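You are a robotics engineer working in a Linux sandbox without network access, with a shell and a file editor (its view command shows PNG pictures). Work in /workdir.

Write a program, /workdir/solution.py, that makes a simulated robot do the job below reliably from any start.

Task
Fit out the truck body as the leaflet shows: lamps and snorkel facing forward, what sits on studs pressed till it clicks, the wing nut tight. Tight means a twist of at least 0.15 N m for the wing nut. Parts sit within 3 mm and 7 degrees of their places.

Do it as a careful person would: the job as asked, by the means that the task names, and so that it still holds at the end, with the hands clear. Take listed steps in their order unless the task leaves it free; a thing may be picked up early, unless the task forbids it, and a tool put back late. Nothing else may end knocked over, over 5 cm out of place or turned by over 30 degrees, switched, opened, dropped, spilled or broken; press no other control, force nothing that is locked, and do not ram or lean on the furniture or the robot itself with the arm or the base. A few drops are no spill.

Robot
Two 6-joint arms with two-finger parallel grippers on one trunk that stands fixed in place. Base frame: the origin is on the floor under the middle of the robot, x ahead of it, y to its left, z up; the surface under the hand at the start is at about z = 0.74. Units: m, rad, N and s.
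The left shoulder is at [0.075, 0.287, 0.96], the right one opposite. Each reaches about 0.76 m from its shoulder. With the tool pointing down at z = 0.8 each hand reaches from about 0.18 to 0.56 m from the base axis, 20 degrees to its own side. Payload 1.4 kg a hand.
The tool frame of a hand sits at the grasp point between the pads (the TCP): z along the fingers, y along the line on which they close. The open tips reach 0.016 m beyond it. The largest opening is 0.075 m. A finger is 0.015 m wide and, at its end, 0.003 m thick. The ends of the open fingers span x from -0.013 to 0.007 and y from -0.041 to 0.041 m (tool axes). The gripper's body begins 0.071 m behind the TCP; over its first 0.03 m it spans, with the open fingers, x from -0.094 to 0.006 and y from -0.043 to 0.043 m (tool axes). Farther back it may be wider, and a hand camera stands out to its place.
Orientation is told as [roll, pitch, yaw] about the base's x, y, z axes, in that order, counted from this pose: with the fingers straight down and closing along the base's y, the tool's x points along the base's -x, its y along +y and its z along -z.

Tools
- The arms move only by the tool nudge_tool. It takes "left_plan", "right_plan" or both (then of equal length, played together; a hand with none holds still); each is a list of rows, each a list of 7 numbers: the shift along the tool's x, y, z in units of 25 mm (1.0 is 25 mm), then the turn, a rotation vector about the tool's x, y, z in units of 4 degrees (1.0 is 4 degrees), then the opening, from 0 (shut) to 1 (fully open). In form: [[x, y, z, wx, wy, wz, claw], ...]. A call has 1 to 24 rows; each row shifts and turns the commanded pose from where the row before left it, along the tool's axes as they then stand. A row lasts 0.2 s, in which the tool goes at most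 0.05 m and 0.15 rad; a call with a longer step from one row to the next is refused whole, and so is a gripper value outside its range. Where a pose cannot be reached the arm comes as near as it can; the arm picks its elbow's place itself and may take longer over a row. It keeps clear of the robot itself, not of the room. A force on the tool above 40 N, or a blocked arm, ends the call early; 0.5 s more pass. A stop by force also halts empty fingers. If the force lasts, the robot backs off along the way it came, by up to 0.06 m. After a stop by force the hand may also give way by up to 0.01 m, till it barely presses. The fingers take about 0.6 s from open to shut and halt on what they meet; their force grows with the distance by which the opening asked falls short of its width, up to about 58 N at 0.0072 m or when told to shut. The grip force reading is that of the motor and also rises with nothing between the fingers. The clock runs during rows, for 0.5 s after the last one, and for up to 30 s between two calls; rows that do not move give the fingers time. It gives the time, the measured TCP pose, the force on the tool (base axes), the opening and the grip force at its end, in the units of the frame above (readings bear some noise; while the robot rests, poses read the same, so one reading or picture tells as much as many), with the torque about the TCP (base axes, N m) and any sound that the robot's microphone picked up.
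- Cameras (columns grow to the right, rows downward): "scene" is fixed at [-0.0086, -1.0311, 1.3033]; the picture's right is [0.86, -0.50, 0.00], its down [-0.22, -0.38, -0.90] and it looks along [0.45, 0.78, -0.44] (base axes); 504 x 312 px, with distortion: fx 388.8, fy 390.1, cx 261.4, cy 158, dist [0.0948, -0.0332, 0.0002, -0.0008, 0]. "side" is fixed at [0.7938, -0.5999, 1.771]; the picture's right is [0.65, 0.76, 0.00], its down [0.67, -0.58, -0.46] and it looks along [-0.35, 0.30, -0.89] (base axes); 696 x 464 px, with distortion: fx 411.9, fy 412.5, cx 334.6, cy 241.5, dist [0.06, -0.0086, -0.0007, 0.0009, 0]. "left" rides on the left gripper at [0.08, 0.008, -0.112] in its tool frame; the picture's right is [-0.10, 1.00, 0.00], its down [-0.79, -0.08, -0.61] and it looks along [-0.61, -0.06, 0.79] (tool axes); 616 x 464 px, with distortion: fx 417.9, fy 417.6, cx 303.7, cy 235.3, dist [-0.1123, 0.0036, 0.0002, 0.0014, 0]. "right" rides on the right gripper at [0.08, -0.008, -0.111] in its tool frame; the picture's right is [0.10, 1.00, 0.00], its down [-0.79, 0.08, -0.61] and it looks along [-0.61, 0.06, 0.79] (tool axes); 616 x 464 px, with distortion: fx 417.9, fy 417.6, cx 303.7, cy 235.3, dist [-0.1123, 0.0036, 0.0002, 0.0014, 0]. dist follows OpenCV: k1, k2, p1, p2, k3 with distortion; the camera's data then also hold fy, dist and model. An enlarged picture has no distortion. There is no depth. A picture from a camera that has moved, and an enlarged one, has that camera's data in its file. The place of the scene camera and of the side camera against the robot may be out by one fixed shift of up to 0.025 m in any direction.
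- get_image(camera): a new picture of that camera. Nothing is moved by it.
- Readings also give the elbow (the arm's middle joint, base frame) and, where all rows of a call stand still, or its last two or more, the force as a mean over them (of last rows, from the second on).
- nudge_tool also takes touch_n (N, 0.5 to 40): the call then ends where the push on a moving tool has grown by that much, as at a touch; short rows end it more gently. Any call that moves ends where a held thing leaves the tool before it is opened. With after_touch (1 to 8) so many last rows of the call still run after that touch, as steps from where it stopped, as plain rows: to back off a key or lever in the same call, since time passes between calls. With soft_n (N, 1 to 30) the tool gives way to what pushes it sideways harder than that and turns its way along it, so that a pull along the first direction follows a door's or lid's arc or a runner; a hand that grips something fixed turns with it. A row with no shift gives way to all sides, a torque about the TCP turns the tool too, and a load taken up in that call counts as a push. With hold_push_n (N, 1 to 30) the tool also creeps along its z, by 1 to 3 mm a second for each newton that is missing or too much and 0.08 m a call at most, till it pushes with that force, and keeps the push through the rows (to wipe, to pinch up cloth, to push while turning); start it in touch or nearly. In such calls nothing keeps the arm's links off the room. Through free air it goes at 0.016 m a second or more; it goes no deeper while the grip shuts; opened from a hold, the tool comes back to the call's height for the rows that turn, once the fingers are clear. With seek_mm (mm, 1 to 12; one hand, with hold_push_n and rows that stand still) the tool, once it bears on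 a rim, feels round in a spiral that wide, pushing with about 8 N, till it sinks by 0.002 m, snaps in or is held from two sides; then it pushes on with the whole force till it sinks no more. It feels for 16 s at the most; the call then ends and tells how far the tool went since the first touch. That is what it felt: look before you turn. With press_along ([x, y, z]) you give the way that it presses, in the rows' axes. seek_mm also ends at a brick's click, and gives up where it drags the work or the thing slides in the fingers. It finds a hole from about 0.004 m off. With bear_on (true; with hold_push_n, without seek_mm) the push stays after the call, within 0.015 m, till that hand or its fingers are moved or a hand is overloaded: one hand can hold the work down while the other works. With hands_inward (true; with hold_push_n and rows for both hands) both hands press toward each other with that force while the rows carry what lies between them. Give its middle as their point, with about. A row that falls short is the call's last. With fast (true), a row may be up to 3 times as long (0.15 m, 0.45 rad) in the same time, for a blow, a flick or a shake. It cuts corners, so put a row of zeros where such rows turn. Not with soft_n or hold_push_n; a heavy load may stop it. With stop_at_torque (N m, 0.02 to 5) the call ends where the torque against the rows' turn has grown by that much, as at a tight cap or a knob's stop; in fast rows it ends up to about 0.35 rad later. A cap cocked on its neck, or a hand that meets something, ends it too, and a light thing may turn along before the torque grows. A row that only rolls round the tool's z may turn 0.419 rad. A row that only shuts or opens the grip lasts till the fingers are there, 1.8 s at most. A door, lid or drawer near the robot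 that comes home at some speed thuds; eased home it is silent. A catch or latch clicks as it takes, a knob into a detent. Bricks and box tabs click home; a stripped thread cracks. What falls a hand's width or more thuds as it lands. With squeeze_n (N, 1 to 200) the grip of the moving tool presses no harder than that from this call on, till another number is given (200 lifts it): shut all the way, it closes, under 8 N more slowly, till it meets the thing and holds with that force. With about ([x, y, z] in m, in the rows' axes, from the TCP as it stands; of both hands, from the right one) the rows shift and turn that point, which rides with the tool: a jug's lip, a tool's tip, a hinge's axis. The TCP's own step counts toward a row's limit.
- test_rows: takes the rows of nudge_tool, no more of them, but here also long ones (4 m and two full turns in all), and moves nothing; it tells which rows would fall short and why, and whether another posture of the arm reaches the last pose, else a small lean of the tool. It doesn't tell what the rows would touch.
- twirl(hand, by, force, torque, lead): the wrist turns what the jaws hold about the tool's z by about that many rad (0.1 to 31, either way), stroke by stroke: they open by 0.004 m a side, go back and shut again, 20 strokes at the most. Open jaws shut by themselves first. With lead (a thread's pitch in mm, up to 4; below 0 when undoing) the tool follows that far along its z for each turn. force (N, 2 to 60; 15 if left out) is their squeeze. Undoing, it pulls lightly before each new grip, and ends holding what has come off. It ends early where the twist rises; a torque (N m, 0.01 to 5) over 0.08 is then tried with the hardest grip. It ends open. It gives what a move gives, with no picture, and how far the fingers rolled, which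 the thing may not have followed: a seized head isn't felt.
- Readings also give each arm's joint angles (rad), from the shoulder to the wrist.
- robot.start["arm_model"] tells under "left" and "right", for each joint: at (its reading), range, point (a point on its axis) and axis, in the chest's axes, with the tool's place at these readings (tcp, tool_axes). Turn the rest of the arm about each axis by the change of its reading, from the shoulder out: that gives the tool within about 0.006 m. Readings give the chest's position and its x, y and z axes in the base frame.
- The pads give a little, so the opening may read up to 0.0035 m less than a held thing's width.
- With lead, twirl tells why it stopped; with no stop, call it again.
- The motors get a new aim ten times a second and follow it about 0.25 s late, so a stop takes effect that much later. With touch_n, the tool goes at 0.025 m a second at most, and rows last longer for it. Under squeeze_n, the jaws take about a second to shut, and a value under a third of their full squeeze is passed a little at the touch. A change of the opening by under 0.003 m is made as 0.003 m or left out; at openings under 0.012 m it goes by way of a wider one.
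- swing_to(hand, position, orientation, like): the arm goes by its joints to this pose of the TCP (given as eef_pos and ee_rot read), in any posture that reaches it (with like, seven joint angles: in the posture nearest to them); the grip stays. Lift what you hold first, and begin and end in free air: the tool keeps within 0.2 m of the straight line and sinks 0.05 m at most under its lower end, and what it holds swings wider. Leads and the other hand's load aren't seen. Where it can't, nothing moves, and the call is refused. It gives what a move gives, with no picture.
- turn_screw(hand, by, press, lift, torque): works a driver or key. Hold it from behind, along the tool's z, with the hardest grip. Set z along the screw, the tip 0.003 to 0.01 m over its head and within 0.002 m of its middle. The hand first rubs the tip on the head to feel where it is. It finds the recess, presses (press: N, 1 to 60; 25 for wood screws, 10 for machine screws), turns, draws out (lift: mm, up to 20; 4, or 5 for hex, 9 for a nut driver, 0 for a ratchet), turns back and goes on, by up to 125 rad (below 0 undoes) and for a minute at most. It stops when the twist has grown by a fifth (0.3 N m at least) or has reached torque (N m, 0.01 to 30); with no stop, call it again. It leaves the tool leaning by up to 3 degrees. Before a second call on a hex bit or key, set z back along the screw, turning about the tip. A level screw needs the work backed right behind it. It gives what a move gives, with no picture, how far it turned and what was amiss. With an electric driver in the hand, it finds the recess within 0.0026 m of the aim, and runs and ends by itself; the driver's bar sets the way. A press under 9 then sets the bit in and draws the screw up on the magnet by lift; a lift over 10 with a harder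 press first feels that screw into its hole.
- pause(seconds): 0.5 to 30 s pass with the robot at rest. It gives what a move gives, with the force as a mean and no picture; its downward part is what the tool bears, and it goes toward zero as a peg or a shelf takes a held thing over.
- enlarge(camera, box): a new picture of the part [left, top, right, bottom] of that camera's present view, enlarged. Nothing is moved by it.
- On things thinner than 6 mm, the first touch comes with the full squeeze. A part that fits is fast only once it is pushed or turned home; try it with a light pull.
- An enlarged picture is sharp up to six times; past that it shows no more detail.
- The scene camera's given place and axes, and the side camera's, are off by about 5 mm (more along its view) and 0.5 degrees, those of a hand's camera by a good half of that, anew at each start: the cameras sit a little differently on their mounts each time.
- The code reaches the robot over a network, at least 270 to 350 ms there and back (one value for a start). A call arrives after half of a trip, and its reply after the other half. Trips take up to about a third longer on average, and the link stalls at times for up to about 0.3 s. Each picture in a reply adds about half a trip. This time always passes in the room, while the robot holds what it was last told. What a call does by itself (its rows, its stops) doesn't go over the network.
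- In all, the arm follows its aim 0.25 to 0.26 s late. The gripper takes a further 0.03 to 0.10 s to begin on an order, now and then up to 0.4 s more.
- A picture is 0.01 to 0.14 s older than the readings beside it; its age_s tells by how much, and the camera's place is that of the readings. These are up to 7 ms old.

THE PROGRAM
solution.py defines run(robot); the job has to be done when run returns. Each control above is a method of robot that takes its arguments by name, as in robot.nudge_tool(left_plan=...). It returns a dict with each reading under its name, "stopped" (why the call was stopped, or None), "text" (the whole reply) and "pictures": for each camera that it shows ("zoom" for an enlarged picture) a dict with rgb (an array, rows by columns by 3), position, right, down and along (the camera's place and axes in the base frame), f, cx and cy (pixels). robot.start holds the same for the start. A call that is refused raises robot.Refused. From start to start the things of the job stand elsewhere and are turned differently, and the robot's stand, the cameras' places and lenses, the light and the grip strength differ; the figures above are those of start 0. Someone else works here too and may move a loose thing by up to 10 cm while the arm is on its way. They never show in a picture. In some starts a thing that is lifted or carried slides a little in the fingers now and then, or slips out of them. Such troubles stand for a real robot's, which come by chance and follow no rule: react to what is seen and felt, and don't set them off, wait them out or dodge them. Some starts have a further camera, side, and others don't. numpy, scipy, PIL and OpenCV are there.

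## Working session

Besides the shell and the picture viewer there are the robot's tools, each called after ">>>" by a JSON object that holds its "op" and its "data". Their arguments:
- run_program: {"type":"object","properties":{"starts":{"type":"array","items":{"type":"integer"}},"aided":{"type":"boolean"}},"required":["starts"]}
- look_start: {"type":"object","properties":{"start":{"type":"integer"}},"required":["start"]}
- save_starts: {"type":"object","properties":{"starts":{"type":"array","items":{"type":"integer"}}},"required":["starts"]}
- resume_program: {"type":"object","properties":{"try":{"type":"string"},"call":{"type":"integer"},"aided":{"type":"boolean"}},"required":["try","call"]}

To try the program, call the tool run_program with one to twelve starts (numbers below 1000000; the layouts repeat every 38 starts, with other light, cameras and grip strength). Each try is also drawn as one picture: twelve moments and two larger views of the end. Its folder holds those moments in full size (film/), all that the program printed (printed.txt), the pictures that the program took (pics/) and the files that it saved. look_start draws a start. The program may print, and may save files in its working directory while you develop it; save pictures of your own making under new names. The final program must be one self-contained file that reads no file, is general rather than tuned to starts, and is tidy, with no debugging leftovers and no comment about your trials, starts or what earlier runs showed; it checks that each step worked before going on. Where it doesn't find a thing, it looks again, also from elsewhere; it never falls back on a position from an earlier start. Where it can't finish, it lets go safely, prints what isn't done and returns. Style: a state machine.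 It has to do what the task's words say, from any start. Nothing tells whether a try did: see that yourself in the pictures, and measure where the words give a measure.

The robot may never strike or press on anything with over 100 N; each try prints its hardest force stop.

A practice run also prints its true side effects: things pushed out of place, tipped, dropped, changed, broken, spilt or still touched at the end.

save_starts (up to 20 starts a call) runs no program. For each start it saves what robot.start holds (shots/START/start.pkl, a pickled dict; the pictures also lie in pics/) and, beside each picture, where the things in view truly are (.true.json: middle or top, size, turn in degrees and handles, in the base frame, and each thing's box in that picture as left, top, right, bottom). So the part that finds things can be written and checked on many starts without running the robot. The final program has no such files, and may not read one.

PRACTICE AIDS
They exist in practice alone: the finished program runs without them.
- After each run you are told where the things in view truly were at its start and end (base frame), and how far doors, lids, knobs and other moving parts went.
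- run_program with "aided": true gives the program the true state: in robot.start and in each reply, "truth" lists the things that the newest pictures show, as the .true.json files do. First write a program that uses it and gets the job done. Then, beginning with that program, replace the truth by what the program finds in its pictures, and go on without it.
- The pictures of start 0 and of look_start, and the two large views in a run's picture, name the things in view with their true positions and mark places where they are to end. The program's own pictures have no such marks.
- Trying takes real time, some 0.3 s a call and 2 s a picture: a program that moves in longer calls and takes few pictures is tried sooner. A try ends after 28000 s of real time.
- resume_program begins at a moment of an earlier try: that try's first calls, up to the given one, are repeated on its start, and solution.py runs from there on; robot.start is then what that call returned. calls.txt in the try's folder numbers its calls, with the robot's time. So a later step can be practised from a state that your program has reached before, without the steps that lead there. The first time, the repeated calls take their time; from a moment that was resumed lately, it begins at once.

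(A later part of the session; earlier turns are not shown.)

```bash
cd /workdir; cat src/i_plan.py; cat src/k_job.py
```

```text
# ---------------------------------------------------------------- choosing hands, grasps and ways round

BACK_OFF = 0.04
GAZE = np.array([-0.61, 0, 0.79])  # of a hand's camera, in the tool's axes
ARMS_LENGTH = 0.57  # how far from its shoulder a hand works on the table with ease
REGRASP = 1.5  # what it costs to put a thing down and take it anew
BULKY = {'leaflet': 999, 'rack': 4, 'pallet': 1.5, 'tyre': 1.5, 'bull bar': 1.5}  # and to put some things aside
WINGS = Pinch((0, 0, 0), Y, 36, ())  # the fingers' way round the nut's wings
ROUND_THE_NUT = Grasps(Grasp(WINGS, pose(rot_y(tilt * DEG) @ DOWN, 5.5 * MM * Z) @ shift(-0.016 * Z), abs(tilt) / 12) for tilt in (0, 6, -6, 12, -12))


@dataclasses.dataclass
class Move:
    """A thing, as turned by one of its twins, is taken to a place: on its base, or on the table if there is none."""
    thing: Thing
    twin: np.ndarray
    arm: Arm
    grasp: Grasp
    place: np.ndarray
    base: Thing = None
    origin: np.ndarray = None  # where on the table it came from


def lean(tools):
    return np.arccos(np.clip(-tools[..., 2, 2], -1, 1))


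def heading_of(place):
    return np.arctan2(place[1, 0], place[0, 0])


def from_shoulders(points):
    return cdist(points[:, :2], [SHOULDERS[hand][:2] for hand in HANDS])


def slide(start, end, pitch):
    """Poses about so far apart that lead from one pose on the table to another."""
    step = np.r_[end[:3, 3] - start[:3, 3], vector_of(end[:3, :3] @ start[:3, :3].T)]
    count = 1 + int((norm(step[:3]) + 0.2 * norm(step[3:])) / pitch)
    return displaced(start, np.arange(1, count + 1)[:, None] / count * step)


def lies_on(thing, pallet):
    return clearance(placed(shift(-0.008 * Z) @ thing.pose, thing.solid.balls), [(pallet.solid, pallet.pose)], 0) < 0.004 and thing.middle[2] > PALLET_Z


def on_post(nut, truck):
    beside, above, tilt = nut.misfit(truck.pose @ seats_of(JOB[-1])[0])
    return nut.parent is truck and beside < 2.5 * MM and above < 10 * MM and tilt < 15 * DEG


def cheapest(options, costs):
    """The option with the least sum of costs. Each option's costs are worked out one by one, and only as long as it may win."""
    pending = [costs(option) for option in options]
    totals = np.array([next(terms) for terms in pending], float)
    while (term := next(pending[totals.argmin()], None)) is not None:
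        totals[totals.argmin()] += term
    return options[totals.argmin()]


def strain(arm, tools, rise, fine, force):
    """What it costs an arm to work at each of some tool poses: infinite where it cannot get there, back off and rise."""
    costs = np.full(len(tools), np.inf)
    rough, margins = backward(arm.hand, tools)
    near = np.flatnonzero(margins > -0.25)
    if len(near):
        at = displaced(tools[near], -arm.errors @ arm.effects(rough[near])[1])
        postures, margins = backward(arm.hand, np.stack([at, at @ shift(-0.025 * Z), shift(rise * Z) @ at], 1))
        margins = (margins + (0, 0.03, 0.03)).min(1)
        good = (margins > 0.06) & (np.abs(postures - postures[:, :1]).max((1, 2)) < 0.6)
        costs[near] = np.where(good, np.clip(1.3 - margins / 0.2, 0, None), np.inf)
        shy = np.minimum(shyness(at[good]), shyness(at[good] @ shift(-BACK_OFF * Z)) + 0.002)
        costs[near[good]] += np.where(shy > 0, np.clip(1.5 - shy / 0.01, 0, None), np.inf)
        costs[near] += ((0.5 if fine else 0.35) / np.maximum(postures[:, 0, 2] - BEND, 0.1)) ** 2  # a stretched arm is unsteady
        if fine:  # and a wrist far from over the work gives way to a push
            points, axes, _ = chain(arm.hand, postures[:, 0])
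            ways = np.cross(axes, at[:, None, :3, 3] - points)
            strongest = LONGEST_LEAD / norm((ways * ways[..., 2:] / STIFFNESS[:, None]).sum(1), axis=1)
            costs[near] += np.clip((np.abs(ways[:, 3:5, 2]).max(1) - 0.13) / 0.04, 0, None) + np.clip((force - strongest) / 4, 0, 2.5)
            costs[near] += np.clip((0.6 + at[:, 2, :3] @ GAZE) / 0.25, 0, 1.2)  # a camera that looks level shows little of the truck
    return costs + (lean(tools) / ((38 if fine else 70) * DEG)) ** 2


def tightness(spaces, places, obstacles):
    """What it costs to squeeze the hand in between other things."""
    room = clearance(placed(places, spaces), obstacles, TABLE_Z + 0.2 * MM, 0.003)
    return np.where(room > 0.6 * MM, 1 - room / 0.003, np.inf)


class Planner:
    def __init__(self, world):
        self.world, self.arms, self.random = world, list(world.arms.values()), np.random.default_rng(0)
        self.shunned = []   # arms and tool poses at which something went wrong
        self.reserved = []  # solids and poses where nothing may be put down
        self.stubborn = collections.Counter()  # how often each thing could not be put aside

    def costs(self, grasps, places, obstacles, entry=None, force=0):
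        """For each arm, pose and grasp, what it costs to take or leave a thing; with an entry, on studs that high, pushing with a force."""
        tools = (places[:, None] @ grasps.tools).reshape(-1, 4, 4)
        lowest = np.array([(grasps.sweeps @ np.float32([*place[2, :3], -1])).min(1) + place[2, 3] for place in places]).ravel()
        costs, which = np.full((len(self.arms), len(tools)), np.inf), np.flatnonzero((lean(tools) < 75 * DEG) & (lowest > TABLE_Z))
        for row, arm in zip(costs, self.arms):
            row[which] = strain(arm, tools[which], 0.015 + (entry or 0) * MM, entry is not None, force)
        which = np.flatnonzero(np.isfinite(costs).any(0))
        if len(which):
            costs[:, which] += tightness(grasps.sweeps[which % len(grasps)], places[which // len(grasps)], obstacles)
        for row, arm in zip(costs, self.arms):
            which = np.flatnonzero(np.isfinite(row))
            if len(which):
                row[which[clearance(link_balls(arm.hand, backward(arm.hand, tools[which])[0]), obstacles[:-1]) < 0.012]] = np.inf
        for arm, tool in self.shunned:
            costs[self.arms.index(arm)] += 1.5 * np.exp(-(((tools - tool) / (0.6, 0.6, 0.6, 0.03)) ** 2).sum((1, 2)))
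        return costs.reshape(len(self.arms), len(places), len(grasps))

    def efforts(self, *task):
        """For each arm and grasp, the least of these costs, and at which pose that is."""
        costs = self.costs(*task)
        return costs.min(1), costs.argmin(1)

    def strokes(self, seat, obstacles):
        """The cost of the easiest stroke that turns the nut on, its arm, the tool's pose at its start, and its angle."""
        places, lengths = seat @ spins(24)[::-1], np.arange(7, 13)
        costs = self.costs(ROUND_THE_NUT, places, obstacles, 0) + ROUND_THE_NUT.costs
        costs = np.array([np.max([np.roll(costs, -k, 1) for k in range(length + 1)], 0) + (12 - length) / 4 for length in lengths])
        length, arm, start, grasp = np.unravel_index(costs.argmin(), costs.shape)
        return costs.min(), self.arms[arm], places[start] @ ROUND_THE_NUT.tools[grasp], lengths[length] * 15 * DEG

    def rough_grasps(self, thing):
        def feasible(tools):
            low = placed(tools, hand_balls(0.02)[::3]) @ (0, 0, 1, -1)
            return (low.min(1) > carry(thing.pose, thing.solid.corners)[:, 2].min() - 3 * MM) & (np.max([backward(hand, tools)[1] for hand in HANDS], 0) > -0.1)
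        return thing.kind.rough_grasps(thing.pose, feasible)

    def table(self):
        """The table's axes, and the corners of a part of it that is sure: where its grid showed or things stood, and to both sides of the leaflet."""
        axes = self.world.grid.pose if self.world.grid else np.eye(4)
        feet = [carry(inv(axes) @ thing.home, thing.solid.corners[(thing.solid.corners @ thing.home[2, :3]).argsort()[:8]]) for thing in self.world.things]
        sides = [carry(inv(axes), leaflet.middle) + 0.56 * side * Y for leaflet in self.world.named('leaflet') for side in SIDES]
        sure = np.vstack([np.vstack(feet + sides)[:, :2], self.world.span])
        return axes, sure.min(0), sure.max(0)

    def scattered(self, solid, lies, farthest=ARMS_LENGTH, both=False):
        """Poses of a solid all over the table, so far from a shoulder at most, or from both."""
        axes, low, high = self.table()
        spots = carry(axes, np.c_[self.random.uniform(low, high, (12000, 2)), np.zeros(12000)])
        reach = np.sort(from_shoulders(spots))
        spots = spots[(reach[:, 0] > 0.17) & (reach[:, int(both)] < farthest)]
        return resting(solid, turns(2, self.random.uniform(0, 2 * np.pi, len(spots))) @ np.array(lies)[self.random.integers(len(lies), size=len(spots))], spots)

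    def around(self, solid, places):
        """Poses of a solid on the table that are close to some others."""
        places = np.array(places)[self.random.integers(len(places), size=400)]
        spots = places[:, :3, :3] @ solid.middle + places[:, :3, 3] + self.random.normal(0, 0.035, (len(places), 3))
        return resting(solid, turns(2, self.random.normal(0, 0.3, len(places))) @ places[:, :3, :3], spots)

    def free(self, kind, places, obstacles, count):
        """So many of some poses at which a kind of thing lies free on the table, each with what it costs if narrow, near the edge or unsteady."""
        (axes, low, high), found = self.table(), []
        for some in np.array_split(places, 1 + len(places) // 400):
            balls = placed(some, kind.solid.balls[:60])
            flat, room = carry(inv(axes), balls[..., :3])[..., :2], clearance(balls, obstacles + self.reserved, 0, 0.035)
            brink = np.minimum(flat - low, high - flat).min((1, 2)) + 0.3 * kind.solid.radius
            good = (brink > 0.025) & (room > 0.014)
            found += zip(some[good], (1 - room / 0.035 + (4 - brink / 0.016).clip(0) + 8 * bool(kind.rolls) * (some[:, 2, 2] < 0.5))[good])
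            if len(found) >= count:
                break
        return found[:count]

    def route(self, things, final, direct=True):
        """The first move of the easiest way for one of some like things to a goal that costs each arm and grasp so much.

        The move has no place if it goes straight there."""
        kind, holding = things[0].kind, things[0].kind.grasps.costs
        takings, twins = map(np.array, zip(*[self.efforts(kind.grasps, thing.pose @ kind.twins, self.world.obstacles(thing), None if thing.parent is None else kind.entry)
                                             for thing in things]))
        leavings, places, further = [final], [None], np.zeros(1)
        totals = (takings + holding + final)[None] + (0 if direct else np.inf)
        obstacles, lies = self.world.obstacles(*things[:len(things) == 1]), kind.leavings
        for turn in range(10):
            if totals.min() < (REGRASP + final.min() + 1 if turn % 3 or turn < 6 else np.inf) or not np.isfinite(final.min() + (turn > 1 and takings.min())):
                break
            best = [places[k] for k in np.argsort(totals.min((1, 2, 3))[1:])[:5] + 1 if np.isfinite(totals[k].min())]
            lies = lies + [settled(kind, thing.pose)[:3, :3] for thing in things] * (turn == 5)
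            tries = self.around(kind.solid, best) if best and turn % 3 else self.scattered(kind.solid, lies, ARMS_LENGTH + 0.012 * turn, direct and turn % 2)
            for place, narrow in self.free(kind, tries, obstacles, 30 if best and turn else 60):
                leavings.append(self.efforts(kind.grasps, place[None], obstacles + self.reserved[-1:])[0] + narrow / 4)
                places.append(place)
            stack = np.array(leavings)
            hops = [((leaving + holding)[np.isfinite(leaving)] + stack[:, np.isfinite(leaving)]).min(1, initial=np.inf) for leaving in leavings]
            further = dijkstra(np.array(hops) + REGRASP, indices=0)
            totals = takings + holding + (stack + further[:, None, None])[:, None]
            totals[0] += 0 if direct else np.inf
        where, which, arm, grasp = np.unravel_index(totals.argmin(), totals.shape)
        log('PLAN', things[0].name, 'direct', totals[0].min(), 'best', totals.min(), 'further', further[where], 'take', takings.min(), 'final', final.min(), len(places))  # dev
        if np.isfinite(totals.min()):
            return Move(things[which], kind.twins[twins[which, arm, grasp]], self.arms[arm], kind.grasps[grasp], places[where])
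        stuck = [thing for thing, taking in zip(things, takings) if not np.isfinite(taking + np.array(leavings)[1:]).any()]
        if not stuck or not np.isfinite(final.min()):
            raise Trouble(f'no way to move the {things[0].name} was found')
        return self.rescue(stuck[self.random.integers(len(stuck))], holding + (np.array(leavings) + further[:, None, None]).min(0).clip(None, 12))

    def rescue(self, thing, onward):
        """A move that takes a thing, by any rough hold, to where it can be taken properly, by a grasp that costs little from there on."""
        grasps, obstacles = self.rough_grasps(thing), self.world.obstacles(thing)
        taking = self.efforts(grasps, thing.pose[None], obstacles)[0] + grasps.costs if grasps else np.full(1, np.inf)
        if not np.isfinite(taking.min()):
            raise Trouble(f'no hold on the {thing.name} was found')
        best = taking.min(0).argsort()[:24]
        grasps, least, move = Grasps([grasps[k] for k in best]), np.inf, None
        tries = self.scattered(thing.solid, [settled(thing.kind, thing.pose)[:3, :3]], ARMS_LENGTH + 0.03)
        for count, (place, narrow) in enumerate(self.free(thing.kind, tries, obstacles, 600)):
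            costs = taking[:, best] + self.efforts(grasps, shift(8 * MM * Z) @ place[None], obstacles)[0] + narrow
            if costs.min() < least:
                costs += (self.efforts(thing.kind.grasps, place @ thing.kind.twins, obstacles + self.reserved[-1:])[0] + onward).min() - onward.min()
            if costs.min() < least:
                least, (arm, grasp) = costs.min(), np.unravel_index(costs.argmin(), costs.shape)
                move = Move(thing, np.eye(4), self.arms[arm], grasps[grasp], place)
            if move and count > 150:
                break
        log('PLAN rescue', thing.name, taking.min(), least)  # dev
        if not move:
            raise Trouble(f'no free place for the {thing.name} was found')
        return move

    def bring(self, things, goals, base=None):
        """The next move that takes one of some like things to one of some poses on a base, or on the table."""
        kind, riders = things[0].kind, [thing for thing in things if thing.parent is not None or base is None]
        final, goal = self.efforts(kind.grasps, goals if base is None else base.pose @ goals, self.world.obstacles(*riders), base and kind.entry, kind.push)
        move = self.route(riders or things, final)
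        if move.place is None:
            move.place, move.base = goals[goal[self.arms.index(move.arm), kind.grasps.index(move.grasp)]], base
        return move

    def aside(self, thing, berth):
        """A move that takes a thing off the reserved part of the table, to where it is handy later on."""
< truncated lines 238-264 >
...0].min()
            if np.isfinite(least) or not rough():
                return least
            return REGRASP + (self.efforts(rough(), thing.pose[None], obstacles)[0] + rough().costs).min()
        return {thing: functools.partial(ease, thing, functools.cache(functools.partial(self.rough_grasps, thing)))
                for thing in self.world.things if thing.parent is None and any(step.name == thing.name for step in JOB)}

    def reach(self, step, place):
        """What a step costs with the truck at a pose; more for an arm to which the parts must be passed."""
        kind, obstacles = KINDS[step.name], built(place, JOB[:JOB.index(step)]) + [STAND]
        if step.name == 'nut':
            return self.strokes(place @ seats_of(step)[0], obstacles)[0]
        loose = np.reshape([thing.middle for thing in self.world.named(step.name) if thing.parent is None], (-1, 3))
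        passing = REGRASP * (from_shoulders(loose) > ARMS_LENGTH).any(0)
        return (self.efforts(kind.grasps, place @ seats_on_truck(step), obstacles, kind.entry, kind.push)[0].min(1) + passing).min()

    def berth(self, truck, steps, urgency):
        """A pose for the truck, and the things to be moved first since they are in its way or would be hemmed in there.

        The pose frees parts that cannot be taken now, or else suits the next of some steps and the hardest ones."""
        def costs(place):
            yield -REGRASP if place is here else 3 * gap(here, place)[0] + \
                sum(BULKY.get(thing.name, 0.5) + 3 * self.stubborn[thing] ** 2 for thing in self.in_lane(truck, place))
            yield from (weight * min(self.reach(step, place), 8) for step, weight in weights.items() if weight)
            yield from (min(eases[thing](self.load(truck, place)), 60) for thing in eases if not np.isfinite(now[thing]))
        here, heading, eases = truck.pose, heading_of(truck.pose), self.eases(truck)
        weights = {step: max(urgency * (step is steps[0]), {'board': 2, 'nut': 0.3}.get(step.name, 0)) for step in steps}
        now = {thing: ease(self.load(truck, here)) for thing, ease in eases.items()}
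        turned = rot_z(np.sign(heading) * np.clip(abs(heading), 85 * DEG, 95 * DEG))
        berth = cheapest([here] + [pose(turned, (x, y, TABLE_Z)) for x in np.arange(0.38, 0.49, 0.02) for y in np.arange(-0.24, 0.25, 0.04)], costs)
        berth = berth if apart(here, berth, 0.02, 6 * DEG) else here
        blockers = [] if berth is here else self.in_lane(truck, berth)
        hemmed = [thing for thing, ease in eases.items() if thing not in blockers and self.stubborn[thing] < 2 and
                  ease(self.load(truck, berth) if thing.name == 'rack' else built(berth, JOB)) > now[thing] + 2 * REGRASP]
        return berth, blockers + hemmed

    def tow(self, truck, berth):
        """A move that slides the truck to a pose, or as far toward it as one hold allows."""
        grasps, places = truck.kind.grasps, np.array(slide(truck.pose, berth, 0.03))
        costs = [self.efforts(grasps, place[None], self.load(truck, place) + [STAND])[0] for place in places]
        costs = np.maximum.accumulate(np.maximum(costs, self.efforts(grasps, truck.pose[None], self.world.obstacles())[0]))
        costs += grasps.costs + (lean(grasps.tools) / (30 * DEG)) ** 4
        costs[:-1] += 3 + np.arange(len(places) - 1)[::-1, None, None] / 10
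        log('PLAN tow', costs.min((1, 2)))  # dev
        if not np.isfinite(costs.min()):
            raise Trouble('no hold on the truck was found')
        far, arm, grasp = np.unravel_index(costs.argmin(), costs.shape)
        return Move(truck, np.eye(4), self.arms[arm], grasps[grasp], places[far])

    def way_out(self, move):
        """A place on the table for what a hand holds, as it now lies in the fingers."""
        thing, grasps = move.thing, Grasps([Grasp(move.grasp.pinch, inv(move.thing.local))])
        obstacles = self.world.obstacles(thing)
        free = self.free(thing.kind, self.scattered(thing.solid, thing.kind.leavings), obstacles, 200)
        costs = np.array([narrow + self.efforts(grasps, place[None], obstacles)[0][self.arms.index(move.arm), 0] for place, narrow in free])
        if np.isfinite(costs.min(initial=np.inf)):
            return free[costs.argmin()][0]
        if move.origin is None:
            raise Trouble(f'no free place for the {thing.name} was found')
        return move.origin

    def poke(self, thing):
        """The arm, and its tool's pose on a thing, with which to press it home."""
        pokes = thing.kind.pokes
        costs = self.efforts(pokes, thing.pose[None], self.world.obstacles(), 0, thing.kind.push + 4)[0] + lean(pokes.tools) / (25 * DEG)
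        if not np.isfinite(costs.min()):
            raise Trouble(f'the {thing.name} cannot be pressed')
        arm, which = np.unravel_index(costs.argmin(), costs.shape)
        return self.arms[arm], pokes.tools[which]


# ---------------------------------------------------------------- the job, as a state machine: each state returns the next

PATIENCE = 6  # troubles after which a step is given up


class Job:
    def __init__(self, robot, world):
        self.world, self.driver = world, Driver(robot, world)
        self.surveyor, self.planner = Surveyor(self.driver), Planner(world)
        self.hands = Handler(self.surveyor)
        self.steps, self.fitted, self.failures = list(JOB), {}, collections.Counter()
        self.step = self.move = self.aim = self.berth = None
        self.heard, self.chores = np.inf, []  # the clicks that there had been when the present part came to its base

    def run(self, state):
        while state is not None:
            try:
                state = state()
            except Trouble as trouble:
                log('TROUBLE', state.__name__, trouble)  # dev
                state = self.note(trouble)

    def note(self, trouble):
        """Keeps in mind what went wrong, so that the next try differs."""
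        if isinstance(trouble, Astray):
            self.world.lose(trouble.thing)
        elif self.aim is not None:
            self.planner.shunned.append((self.move.arm, self.aim @ self.move.grasp.tool))
        self.failures[self.step] += 0.5 if isinstance(trouble, Astray) else 1
        self.aim = None
        return self.recover if self.failures[self.step] < 2 * PATIENCE else self.finish

    @property
    def truck(self):
        if not self.world.named('truck'):
            raise Trouble('the truck was not found')
        return self.world.named('truck')[0]

    @property
    def clicked(self):
        return self.driver.clicks > self.heard

    def due(self, step):
        below = {'nut': 'tyre'}.get(step.name, step.base)
        ready = below == 'truck' or any(done.name == below for done in self.fitted)
        return ready and step not in self.fitted and self.failures[step] < PATIENCE

    def survey(self):
        self.surveyor.survey()
        for thing in self.world.things:
            thing.home = thing.pose
        return self.choose

    def choose(self):
        keep(self)  # dev
        left = [step for step in self.steps if self.due(step)]
        if not left:
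            return self.tidy
        self.step = 'berth'
        if self.berth is None and self.failures[self.step] < PATIENCE:
            ahead = [step for step in self.steps[self.steps.index(left[0]):] if step not in self.fitted]
            self.berth, self.chores = self.planner.berth(self.truck, ahead, 1 + self.failures[left[0]] / 2)
            log('BERTH', self.truck.pose[:2, 3], self.berth[:2, 3], [thing.name for thing in self.chores])  # dev
        if self.berth is not None and (self.chores or apart(self.truck.pose, self.berth, 0.02, 6 * DEG)):
            return self.clear
        self.step, self.planner.reserved = left[0], []
        things = [thing for thing in self.world.named(self.step.name) if thing not in self.fitted.values()]
        if not things or not self.world.named(self.step.base):
            raise Trouble(f'no {self.step.name} was found')
        if self.step.name == 'nut' and on_post(things[0], self.truck):
            return self.screw
        self.move = self.planner.bring(things, seats_of(self.step), self.world.named(self.step.base)[0])
        return self.fetch

    def clear(self):
        """Takes the next thing out of the truck's way, or else goes on to tow it."""
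        self.planner.reserved = self.planner.lane(self.truck, self.berth)
        if not self.chores:
            return self.tow
        thing = self.chores.pop(0)
        self.planner.stubborn[thing] += 1
        self.move = self.planner.aside(thing, self.berth)
        return self.fetch

    def tow(self):
        self.move = move = self.planner.tow(self.truck, self.berth)
        self.aim, self.berth = move.thing.pose, None
        self.hands.take(move.arm, move.thing, move.grasp)
        self.hands.tow(move.arm, move.thing, move.place)
        return self.choose

    def fetch(self):
        move = self.move
        rise = 0.02 + (move.thing.parent is not None) * move.thing.kind.entry * MM
        self.world.relabel(move.thing, move.twin)
        self.aim = move.thing.pose
        self.hands.take(move.arm, move.thing, move.grasp)
        move.origin = move.thing.pose if move.thing.parent is None else None
        self.hands.lift(move.arm, move.thing, move.grasp, rise)
        return self.put_down if move.base is None else self.fit

    def put_down(self):
        self.aim = self.move.place
        self.hands.put_down(self.move.arm, self.move.place, self.move.grasp.rough)
        self.planner.stubborn[self.move.thing] = 0
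        return self.choose

    def fit(self):
        """Sets the held part on its studs and presses it, or lowers it into its holder, and lets go."""
        arm, thing, base, seat = self.move.arm, self.move.thing, self.move.base, self.move.place
        log('FIT', thing.name, arm.hand, 'lean', lean(base.pose @ seat @ inv(thing.local)) / DEG, 'q', arm.posture(base.pose @ seat @ inv(thing.local))[0])  # dev
        self.aim = base.pose @ seat
        self.hands.approach(arm, base, seat)
        self.heard = self.driver.clicks
        for attempt in range(7):
            done = self.hands.enter(arm, base, seat, attempt)
            if done and not self.clicked and thing.name not in ('rack', 'nut'):
                done = self.hands.sink(arm, base, seat) if thing.kind.crown is None else self.hands.press(arm, thing.foot) or self.hands.seated(arm, base, seat)
            if done or self.clicked:
                log('ENTERED', thing.name, attempt)  # dev
                return self.leave
            self.hands.withdraw(arm, base, seat)
        raise Trouble(f'the {thing.name} did not go into its place')

    def leave(self):
        if self.move.arm.held is not None:
            self.hands.ease(self.move.arm)
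            self.hands.release(self.move.arm, self.move.base)
        return self.check

    def check(self):
        """Sees that a part sits in its place, and presses it with the fingertips if it has not clicked yet."""
        arm, thing, base, seat = self.move.arm, self.move.thing, self.move.base, self.move.place
        self.aim = None
        for _ in range(4):
            seen = self.hands.sees(arm, thing, (2, 4))
            beside, above, tilt = thing.misfit(base.pose @ seat)
            log('LEFT', thing.name, seen, self.clicked, step_of(inv(seat) @ thing.local) * UNITS, truly(thing))  # dev
            if not self.clicked and seen is False:
                raise Astray(thing)
            if thing.name == 'nut' and on_post(thing, base):
                return self.screw
            if not self.clicked and (beside > 4 * MM or tilt > 12 * DEG or (thing.kind.crown is None and above > 3 * MM)):
                raise Trouble(f'the {thing.name} does not sit in its place')
            if self.clicked or thing.kind.crown is None:
                self.world.fuse(base, thing, seat, inv(spread_of(0.6, (0.5, 0.5, 0.5 if thing.kind.folds < 3 else 90))))
                self.fitted[self.step], self.heard, self.berth = thing, np.inf, None if thing.name == 'tyre' else self.berth
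                return self.choose
            arm, tool = self.planner.poke(thing)
            self.hands.poke(arm, thing, tool)
            self.planner.shunned.append((arm, thing.pose @ tool))
        raise Trouble(f'the {thing.name} did not click')

    def screw(self):
        """Turns the nut that sits on its post till it is tight."""
        nut, truck = self.world.named('nut')[0], self.truck
        cost, arm, tool, angle = self.planner.strokes(truck.pose @ seats_of(self.step)[0], self.world.obstacles(nut))
        log('SCREW', cost, arm.hand, 'lean', lean(tool) / DEG, 'stroke', angle / DEG)  # dev
        keep(self, 'nut')  # dev
        if not np.isfinite(cost):
            raise Trouble('no hand can turn the nut')
        self.planner.shunned.append((arm, tool))
        self.hands.screw(arm, nut, inv(truck.pose) @ tool, angle)
        self.fitted[self.step] = nut
        return self.choose

    def recover(self):
        if self.clicked and self.move.arm.held is not None:
            return self.leave
        for arm in self.world.arms.values():
            self.hands.retreat(arm)
            if arm.held is not None:
                self.hands.put_down(arm, self.planner.way_out(self.move), self.move.grasp.rough, True)
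        if self.clicked:
            return self.check
        self.heard, self.berth = np.inf, None
        return self.search

    def search(self):
        if self.surveyor.missing():
            self.surveyor.search()
        return self.choose

    def tidy(self):
        """Brings the truck, and then the pallet, back to where they stood."""
        self.step, self.berth = 'tidy', shift(-0.015 * X) @ self.truck.home
        if apart(self.truck.pose, self.truck.home, 0.038, 20 * DEG):
            self.chores = self.planner.in_lane(self.truck, self.berth)
            return self.clear
        self.planner.reserved = []
        for pallet in self.world.named('pallet'):
            if all(apart(pallet.pose, home, 0.035, 20 * DEG) for home in pallet.home @ pallet.kind.twins):
                self.move = self.planner.bring([pallet], shift(-0.01 * X) @ pallet.home @ pallet.kind.twins)
                return self.fetch
        return self.finish

    def finish(self):
        """Lets go, takes the hands clear and tells what is not done."""
        for arm in self.world.arms.values():
            with contextlib.suppress(Trouble):
                if arm.held is not None:
                    self.hands.release(arm, None)
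                self.driver.travel(arm, self.driver.parking(arm))
        undone = [step.name for step in self.steps if step not in self.fitted]
        print('Not fitted: ' + ', '.join(undone) if undone else 'Everything is fitted.')


def run(robot):
    job = Job(robot, World(robot.start))
    job.run(job.survey)
```

```bash
cd /workdir; cat src/j_hands.py
```

```text
# ---------------------------------------------------------------- taking, leaving and fitting things

TOUCH = 3.0   # N, with which a thing is set down or slid about
PRESS = 24.0  # N, with which it is pressed home
TOW = 7.5     # N, with which the truck slides
TIGHT = 0.45  # N m, at which the wrist finds the nut tight, whatever its own friction takes
STROKES = 22  # more half turns than its thread is long
LONGEST_TOW = np.array([0.025, 0.025, 0, 0, 0, 0.12])  # how much further the hand may aim when the truck lags


class Handler:
    def __init__(self, surveyor):
        self.surveyor, self.driver, self.world, self.random = surveyor, surveyor.driver, surveyor.world, surveyor.random

    def go(self, arm, *tools):
        """Travels to the first of some tool poses that is within reach."""
        postures, margins = arm.posture(np.array(tools))
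        good = np.flatnonzero((margins > 0.03) | (margins == margins.max()) & (margins > 0))
        if not len(good):
            raise Trouble(f'the {arm.hand} arm cannot reach there')
        self.driver.travel(arm, postures[good[0]])

    def watch(self, arm, things, *zoom):
        return self.surveyor.look(self.world.cameras[arm.hand], things, *zoom)

    def sees(self, arm, thing, leeway):
        """Whether the hand's camera shows a thing where it should be, or within some leeway (mm, degrees). None if it is hidden."""
        things = [thing] + ([thing.parent] if isinstance(thing.parent, Thing) else [])
        seen = self.watch(arm, things, thing.middle, max(1.5 * thing.solid.radius, 0.03), thing).get(thing)
        if seen is False:
            self.world.doubt(thing, spread_about(thing.pose, thing.middle, *leeway))
            seen = self.watch(arm, things, thing.middle, 1.5 * thing.solid.radius + 0.02).get(thing)
        return seen

    def confirm(self, arm, thing, leeway=((3, 3, 0.5), (1, 1, 8))):
        if self.sees(arm, thing, leeway) is False:
            raise Astray(thing)

    def opening_for(self, thing, grasp):
        """As wide as the neighbours allow."""
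        widers = np.array([6, 9, 13, 18, 24]) * MM
        rooms = clearance(sweeps(thing.pose @ grasp.tool, grasp.width + widers), self.world.obstacles(), TABLE_Z - MM, 0.01)
        return np.clip(grasp.width + widers[(rooms + 0.05 * widers).argmax()], 0.013, OPEN)

    def take(self, arm, thing, grasp):
        """Shuts the fingers on a thing."""
        def goal(back):
            return thing.pose @ grasp.tool @ shift(-back * Z)
        log('TAKE', thing.name, arm.hand, grasp.pinch.point, grasp.pinch.axis, 'lean', lean(goal(0)) / DEG, 'q', arm.posture(goal(0))[0])  # dev
        self.driver.grip(arm, self.opening_for(thing, grasp))
        self.go(arm, goal(BACK_OFF))
        self.watch(arm, self.world.things)
        self.confirm(arm, thing)
        for back, within, pace in ((0.017, 1.5 * MM, 0.008), (0, 0.8 * MM, 0.005)):
            self.driver.glide(arm, goal(back), pace=pace)
            self.confirm(arm, thing)
            self.driver.settle(arm, goal(back), yardstick(arm.pose, [carry(arm.pose, 0.012 * Z)], tilt=0.02), within * (1 + (thing.name == 'truck')), 5)
        if grasp.pinch.skims:
            self.land(arm, carry(arm.pose, 0.016 * Z), (placed(arm.pose, hand_balls(arm.width)) @ (0, 0, 1, -1)).min() - TABLE_Z)
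        self.driver.grip(arm, 0)
        log('  shut', arm.width / MM, 'of', grasp.width / MM, self.driver.reply[arm.hand + '_finger_force'], step_of(inv(goal(0)) @ arm.pose) * UNITS)  # dev
        if not (arm.width > 1.5 * MM if grasp.rough else -min(4.5 * MM, 0.7 * grasp.width) < arm.width - grasp.width < 3 * MM):
            self.world.doubt(thing, lying_spread(thing.solid, thing.pose, 5, 10))
            raise Trouble(f'the fingers missed the {thing.name}')
        arm.hold = arm.width

    def lift(self, arm, thing, grasp, height):
        """Lifts what the fingers have shut on, and sees how it lies in them."""
        self.world.hand_over(thing, arm)
        arm.held = thing
        if grasp.rough:
            return self.driver.glide(arm, shift(height * Z) @ arm.pose, free=False)
        about = adjoint(inv(thing.local) @ shift(carry(thing.local, np.multiply(grasp.pinch.point, MM))))
        self.world.doubt(thing, about @ spread_of((0.5, 3, 0.5), (3, 2, 3)) @ about.T)
        self.world.fuse(arm, thing, inv(grasp.tool), inv(about @ spread_of((100, 0.4, 100), (4, 90, 4)) @ about.T))
        self.driver.glide(arm, shift(height * Z) @ arm.pose, free=False)
        self.check_hold(arm)
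        log('  in hand', step_of(thing.local @ grasp.tool) * UNITS, np.sqrt(np.diag(self.world.spread_between(arm, thing))) * UNITS)  # dev

    def check_hold(self, arm):
        if arm.emptied or self.sees(arm, arm.held, (3, 8)) is False:
            raise Trouble(f'the {arm.held.name} is not in the fingers as it should be')

    def release(self, arm, parent):
        thing, arm.held = arm.held, None
        self.world.hand_over(thing, parent)
        self.world.doubt(thing, spread_of(1.2, 1.5))
        self.back_off(arm)

    def back_off(self, arm):
        self.driver.grip(arm, max(arm.width + 8 * MM, 0.013))
        self.driver.glide(arm, arm.pose @ shift(-BACK_OFF * Z), free=False)

    def tow(self, arm, truck, goal):
        """Slides the truck to a pose by the wall that the fingers have shut on."""
        hold, lead = inv(truck.pose) @ arm.pose, np.zeros(6)
        way = unit(goal[:3, 3] - truck.pose[:3, 3])
        for place in list(slide(truck.pose, goal, 0.015)) + [goal] * 2:
            q, before = arm.posture(displaced(place, lead) @ hold)[0], arm.pose
            aim = q + arm.leads(q, np.sign(q - arm.q)) + self.driver.offsets(arm, TOW * way, truck.pose[:3, 3])
            self.driver.bear(arm, np.linspace(arm.aim, aim, 6)[1:])
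            turn = heading_of(arm.pose @ inv(before))
            truck.local = shift((arm.pose - before)[:3, 3] * (1, 1, 0) + before[:3, 3]) @ pose(rot_z(turn)) @ shift(-before[:3, 3]) @ truck.local
            self.world.doubt(truck, spread_about(truck.pose, arm.pose[:3, 3], (2, 2, 0.2), (0.2, 0.2, 1.5)))
            if arm.emptied:
                raise Trouble('the truck has slipped out of the fingers')
            self.watch(arm, [truck])
            miss = np.r_[(place - truck.pose)[:2, 3], 0, 0, 0, heading_of(place @ inv(truck.pose))]
            lead = (lead + 0.5 * miss).clip(-LONGEST_TOW, LONGEST_TOW)
            log('  tow', miss * UNITS, lead * UNITS, arm.force, truly(truck))  # dev
        self.ease(arm)
        self.back_off(arm)
        self.world.lay(truck, self.world.cameras[arm.hand])
        self.confirm(arm, truck)

    def bearings(self, arm, point):
        """How a point on the hand moves for a turn of the shoulder that lowers it, of the trunk, and of the wrist as it slides on."""
        points, axes, _ = chain(arm.hand, arm.q)
        ways = np.cross(axes, point - points)
        wrist = np.sign(ways[3, 2])
        return ways[1], ways[0], wrist * (ways[3] - ways[1] * ways[3, 2] / ways[1, 2]), wrist

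    def land(self, arm, point, drop, force=TOUCH):
        """Lowers a point on the hand by the shoulder till it bears on something."""
        shoulder = np.eye(6)[1]
        start = arm.q + arm.leads(arm.q, shoulder)
        touch = start - shoulder * max(drop, 0) / self.bearings(arm, point)[0][2]
        push = self.driver.offsets(arm, -force * Z, point)
        self.driver.bear(arm, [start, touch] + [touch + share * push for share in (0.25, 0.5, 0.75, 1, 1)])

    def ease(self, arm):
        """Takes all force off what the hand touches."""
        self.driver.play(arm, np.linspace(arm.aim, arm.q + arm.leads(arm.q, 0), 3)[1:])

    def put_down(self, arm, place, rough, insist=False):
        thing = arm.held

        def goal(height):
            return shift(height * Z) @ place @ inv(thing.local)
        log('PUT', thing.name, place[:3, 3], 'lean', lean(goal(0)) / DEG)  # dev
        self.go(arm, goal(0.04), goal(0.02))
        self.watch(arm, [one for one in self.world.things if one is not thing])
        if not rough:
            self.sees(arm, thing, (4, 12))
        if arm.emptied:
            raise Trouble(f'the {thing.name} has slipped out of the fingers')
        self.driver.glide(arm, goal(0.005), pace=0.007)
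        self.driver.settle(arm, goal(0.005), yardstick(arm.pose, [thing.middle], 0.3 * np.eye(3), 0.05), 1.2 * MM, 3)
        low, floor = (carry(at, thing.solid.corners)[:, 2].min() for at in (thing.pose, place))
        self.land(arm, carry(arm.pose, 0.01 * Z), low - floor, 2)
        log('  landed', (carry(thing.pose, thing.solid.corners)[:, 2].min() - TABLE_Z) / MM, step_of(inv(place) @ thing.pose) * UNITS)  # dev
        self.ease(arm)
        if not (rough or insist) and carry(thing.pose, thing.solid.corners)[:, 2].min() > floor + 6 * MM:
            raise Trouble(f'something is in the way of the {thing.name}')
        self.release(arm, None)
        self.world.lay(thing, self.world.cameras[arm.hand], floor)
        self.confirm(arm, thing, ((6, 6, 0.3), (1, 1, 20)))

    def retreat(self, arm):
        """Gets a hand out into free air. What has slipped from it is lost."""
        if arm.held is not None and arm.emptied:
            self.world.lose(arm.held)
            arm.held = None
        if self.driver.room(arm, arm.q[None], self.driver.bulk(arm), self.world.obstacles(arm), False)[0] < 0.01:
            self.ease(arm)
            if arm.held is None and arm.opening == 0:
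                self.driver.grip(arm, max(arm.width + 8 * MM, 0.013))
            ways = [shift(0.025 * Z) @ arm.pose, arm.pose @ shift(-0.03 * Z)]
            self.driver.glide(arm, ways[arm.held is None], free=False)

    # -------- on the truck

    def study(self, arm):
        """Looks closely at the held thing and at what is on the truck."""
        thing, truck = arm.held, self.world.named('truck')[0]
        things = [one for one in self.world.things if one is thing or one.rides_on(truck)]
        middle = carry(thing.pose, thing.solid.middle * (1, 1, 0.3))
        if self.watch(arm, things, middle, max(1.4 * thing.solid.radius, 0.05)).get(thing) is False:
            self.check_hold(arm)

    def approach(self, arm, base, seat):
        thing = arm.held
        tool = base.pose @ shift(thing.kind.entry * MM * Z) @ seat @ inv(thing.local)
        self.go(arm, *[shift(height * Z) @ tool for height in (0.04, 0.03, 0.02, 0.012)])
        self.world.doubt(thing, spread_of(0.3, 0.5))
        seen = self.watch(arm, self.world.things)
        if seen.get(self.world.named('truck')[0]) is False:
            raise Astray(self.world.named('truck')[0])
        self.check_hold(arm)

    def hover(self, arm, base, seat, short, above=3.5 * MM):
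        """Brings the held thing to where the shoulder alone will lower it onto its studs, or some way short of them."""
        thing = arm.held
        for attempt in range(4):
            down, _, onward, _ = self.bearings(arm, thing.foot)
            way = down / down[2]
            goal = shift(above * way - short * unit(onward)) @ base.pose @ shift(thing.kind.entry * MM * Z) @ seat @ inv(thing.local)
            rows = yardstick(arm.pose, thing.kind.feet(thing.pose), np.eye(3) - np.outer(way, Z) + 0.2 * np.outer(Z, Z), 0.025)
            miss = norm(rows @ step_of(inv(arm.pose) @ goal))
            log('  hover', miss / MM, step_of(inv(base.pose @ seat) @ thing.pose) * UNITS, np.sqrt(np.diag(self.world.spread_between(base, thing))) * UNITS)  # dev
            if attempt and miss < (0.6 + 0.3 * attempt) * MM:
                return
            if gap(arm.pose, goal)[0] > 6 * MM and attempt < 2:
                self.driver.glide(arm, goal, pace=0.007)
            else:
                self.driver.settle(arm, goal, rows, 0.6 * MM, 5)
            self.study(arm)

    def feel(self, arm, centre, reach):
        """Sweeps the held thing from side to side on top of its studs, creeping on. True once it has dropped onto them or is held by them."""
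        point = first = arm.held.foot
        drag, urge, swing, caught = 0.35 * TOUCH, 0.014, reach + 1.5 * MM, 0
        for side in SIDES * 6:
            _, sideways, onward, wrist = self.bearings(arm, point)
            across, q = side * unit(sideways), arm.q.copy()
            q[0] += side * ((centre - point) @ across + swing) / norm(sideways)
            q[3] += wrist * urge
            lead = self.driver.offsets(arm, drag * across, point).clip((-1, -1, -1, -1, -0.015, -0.01), (1, 1, 1, 1, 0.015, 0.01))
            aim = q + arm.leads(q, np.array([side, 1, 0, 0, 0, 0])) + lead + self.driver.offsets(arm, -TOUCH * Z, point)
            self.driver.bear(arm, [arm.aim + share * (aim - arm.aim) for share in (0.6, 0.75, 0.9, 1)])
            before, point = point, arm.held.foot
            log('   feel', (point - centre) @ unit(sideways) / MM, (point - centre) @ unit(onward) / MM, 'drag', drag, 'urge', urge / MM, 'sunk', (first - point)[2] / MM)  # dev
            caught = (caught + 1) * (drag > 0.65 * TOUCH and (point - before) @ across < 5 * MM)
            if first[2] - point[2] > 2.8 * MM or caught == 3:
                return True
            if (point - centre) @ unit(onward) > reach or abs((point - centre) @ across) > swing + 4 * MM:
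                break
            drag = np.clip(drag + 0.1 * (swing - (point - centre) @ across) / MM, 0, 0.8 * TOUCH)
            urge = np.clip(urge + 0.8 * (0.8 * MM - (point - before) @ unit(onward)) / norm(onward), -0.02, 0.06)
        return False

    def press(self, arm, point):
        """Pushes straight down on a point, harder and harder till there is a click, and eases off again."""
        rest, each = arm.q + arm.leads(arm.q, np.eye(6)[1]), self.driver.offsets(arm, -Z, point)
        forces = np.linspace(0, 1.35 * PRESS, 60)
        leads = norm(forward(arm.hand, rest + forces[:, None] * each)[:, :3, 3] - arm.read[:3, 3], axis=1)
        most, clicks = np.interp(LONGEST_LEAD, leads, forces), self.driver.clicks
        for forces in ((0.25, 0.5, 0.7, 0.85, 1, 1), (1.1, 1.2, 1.35, 1.35)):
            going = self.driver.play(arm, [rest + min(share * PRESS, most) * each for share in forces])
            log('  press', min(forces[-1] * PRESS, most), 'F', arm.force, 'clicks', self.driver.clicks - clicks)  # dev
            if self.driver.clicks > clicks or not going or most <= PRESS:
                break
        self.driver.play(arm, np.linspace(arm.aim, rest, 5)[1:])
        self.ease(arm)
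        return self.driver.clicks > clicks

    def sink(self, arm, base, seat):
        """Lowers a thing that has found its holder or post to the bottom."""
        thing = arm.held
        for _ in range(4):
            height = (inv(base.pose @ seat) @ thing.pose)[2, 3]
            log('  sink', height / MM)  # dev
            if height < 2 * MM:
                return True
            if height > 6 * MM:
                self.driver.glide(arm, shift(-(height - 3 * MM) * Z) @ arm.pose, pace=0.006, free=False)
            self.land(arm, thing.foot, min(height, 4 * MM))
        return False

    def enter(self, arm, base, seat, attempt):
        """Sets the held thing on its studs, or in its holder, once. False if it stayed on top or went beside them."""
        thing, entry = arm.held, arm.held.kind.entry * MM

        def height():
            return (thing.foot - thing.kind.feet(base.pose @ seat).mean(0))[2]
        self.hover(arm, base, seat, (0, 1, 2, 0, 3, -1)[attempt % 6] * MM)
        self.land(arm, thing.foot, height() - entry)
        log('  landed', step_of(inv(base.pose @ seat) @ thing.pose) * UNITS, 'F', arm.force)  # dev
        centre = thing.kind.feet(base.pose @ seat).mean(0)
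        sunk = height() < entry - 3.2 * MM or self.feel(arm, centre, (2.5 + 0.3 * attempt) * MM) or height() < entry - 2.4 * MM
        return sunk and norm((thing.foot - centre)[:2]) < 5 * MM

    def seated(self, arm, base, seat):
        """Whether the camera shows the held thing some way down on its studs."""
        self.world.doubt(arm.held, spread_of(1, 2))
        self.study(arm)
        beside, above, tilt = arm.held.misfit(base.pose @ seat)
        log('  seated?', beside / MM, above / MM, tilt / DEG)  # dev
        return beside < 4 * MM and above < (arm.held.kind.entry - 2.2) * MM and tilt < 8 * DEG

    def withdraw(self, arm, base, seat):
        rise = (arm.held.kind.entry + 7) * MM - (inv(base.pose @ seat) @ arm.held.pose)[2, 3]
        self.ease(arm)
        self.driver.glide(arm, shift(max(rise, 5 * MM) * Z) @ arm.pose, free=False)
        self.world.doubt(arm.held, spread_of(0.3, 0.7))
        self.study(arm)

    def poke(self, arm, thing, tool):
        """Presses a thing that sits on its studs home with the shut fingertips."""
        def goal(height):
            return shift(height * Z) @ thing.pose @ tool
        log('POKE', thing.name, arm.hand, 'lean', lean(goal(0)) / DEG)  # dev
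        self.driver.grip(arm, 0)
        self.go(arm, goal(0.03), goal(0.02))
        self.watch(arm, self.world.things)
        self.driver.glide(arm, goal(0.005), pace=0.006)
        self.sees(arm, thing, (1, 2))
        tip = carry(arm.pose, 0.016 * Z)
        self.driver.settle(arm, goal(0.004), yardstick(arm.pose, [tip], np.diag((1, 1, 0.2))), 1.0 * MM, 5)
        self.land(arm, carry(arm.pose, 0.016 * Z), (arm.pose - goal(0))[2, 3] + 1.5 * MM)
        self.press(arm, carry(arm.pose, 0.016 * Z))
        self.world.doubt(thing, spread_of(1, 1))
        self.driver.glide(arm, shift(0.025 * Z) @ arm.pose, free=False)

    def stroke(self, arm, tool, post, angle, push):
        """Turns the nut by an angle, in two halves. False if it resists."""
        for done in (0, angle / 2):
            if arm.moment[2] > 0.8 * TIGHT or not self.driver.wind(arm, wound(tool, post, done), post, angle / 2, push, stop_at_torque=0.85 * TIGHT):
                return False
        return arm.moment[2] < 0.8 * TIGHT

    def tighten(self, arm, post):
        """Twists the nut on bit by bit. True once the wrist feels it stand firm."""
        for _ in range(5):
            self.driver.wind(arm, arm.pose, post, 3 * DEG)
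            log('   tighten', 'M', arm.moment, 'F', arm.force, 'w', arm.width / MM)  # dev
            if arm.moment[2] > TIGHT:
                return arm.width > 3 * MM
        return False

    def spot(self, arm, nut, height):
        """Sees how the nut is turned after a stroke: mostly it is in line with the fingers."""
        truck, seat = nut.parent, seats_of(JOB[-1])[0]
        for turn in heading_of(inv(truck.pose) @ arm.pose) + np.radians((105, 135, 165, 195, 225, 255)):
            self.world.put(nut, truck, pose(rot_z(turn), np.r_[seat[:2, 3], height]), spread_of((0.4, 0.4, 0.8), (1, 1, 12)))
            if self.sees(arm, nut, (1, 15)) is not False:
                return
        raise Astray(nut)

    def screw(self, arm, nut, start, angle):
        """Strokes the nut on by its hub, each time from the same pose on the truck. The shutting fingers line its wings up."""
        truck, seat = nut.parent, seats_of(JOB[-1])[0]

        def tool():
            return shift(max(nut.misfit(truck.pose @ seat)[1] - 3 * MM, 0) * Z) @ truck.pose @ start
        self.driver.grip(arm, (WINGS.width + 7) * MM)
        self.go(arm, *[shift(height * Z) @ tool() for height in (0.045, 0.03, 0.022)])
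        self.watch(arm, self.world.things)
        self.driver.glide(arm, shift(0.018 * Z) @ tool(), pace=0.008)
        self.confirm(arm, nut)
        self.driver.glide(arm, tool(), pace=0.005)
        for count in range(STROKES):
            self.sees(arm, nut, (2, 15))
            self.driver.settle(arm, tool(), yardstick(arm.pose, [carry(arm.pose, 0.012 * Z)], np.diag((1, 1, 0.9)), 0.008), 1.3 * MM, 3)
            post = carry(truck.pose, seat[:3, 3])
            self.driver.grip(arm, 0)
            width = arm.width  # dev
            free = self.stroke(arm, tool(), post, angle, TOUCH / (1 + count))
            log('  stroke', count, free, 'M', arm.moment, 'F', arm.force, 'w', width / MM, arm.width / MM, 'turned', (heading_of(start) - heading_of(inv(truck.pose) @ arm.pose)) / DEG % 360)  # dev
            tight = not free and self.tighten(arm, post)
            self.ease(arm)
            self.driver.grip(arm, (WINGS.width + 7) * MM)
            self.spot(arm, nut, max(nut.local[2, 3] - 0.5 * MM, seat[2, 3]))
            log('    nut', np.array(nut.misfit(truck.pose @ seat)) / (MM, MM, DEG), (heading_of(nut.local) - heading_of(inv(truck.pose) @ arm.pose)) / DEG % 180 - 90)  # dev
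            arm.adrift = True
            self.driver.anchor(arm)
            if tight and nut.misfit(truck.pose @ seat)[1] < 3 * MM:
                keep(_LOG['job'], 'tight')  # dev
                return self.driver.glide(arm, shift(0.03 * Z) @ arm.pose, free=False)
            back = (heading_of(start) - heading_of(inv(truck.pose) @ arm.pose) + 1) % (2 * np.pi) - 1
            self.driver.wind(arm, wound(tool(), post, back), post, -back)
        raise Trouble('the nut did not get tight')
```

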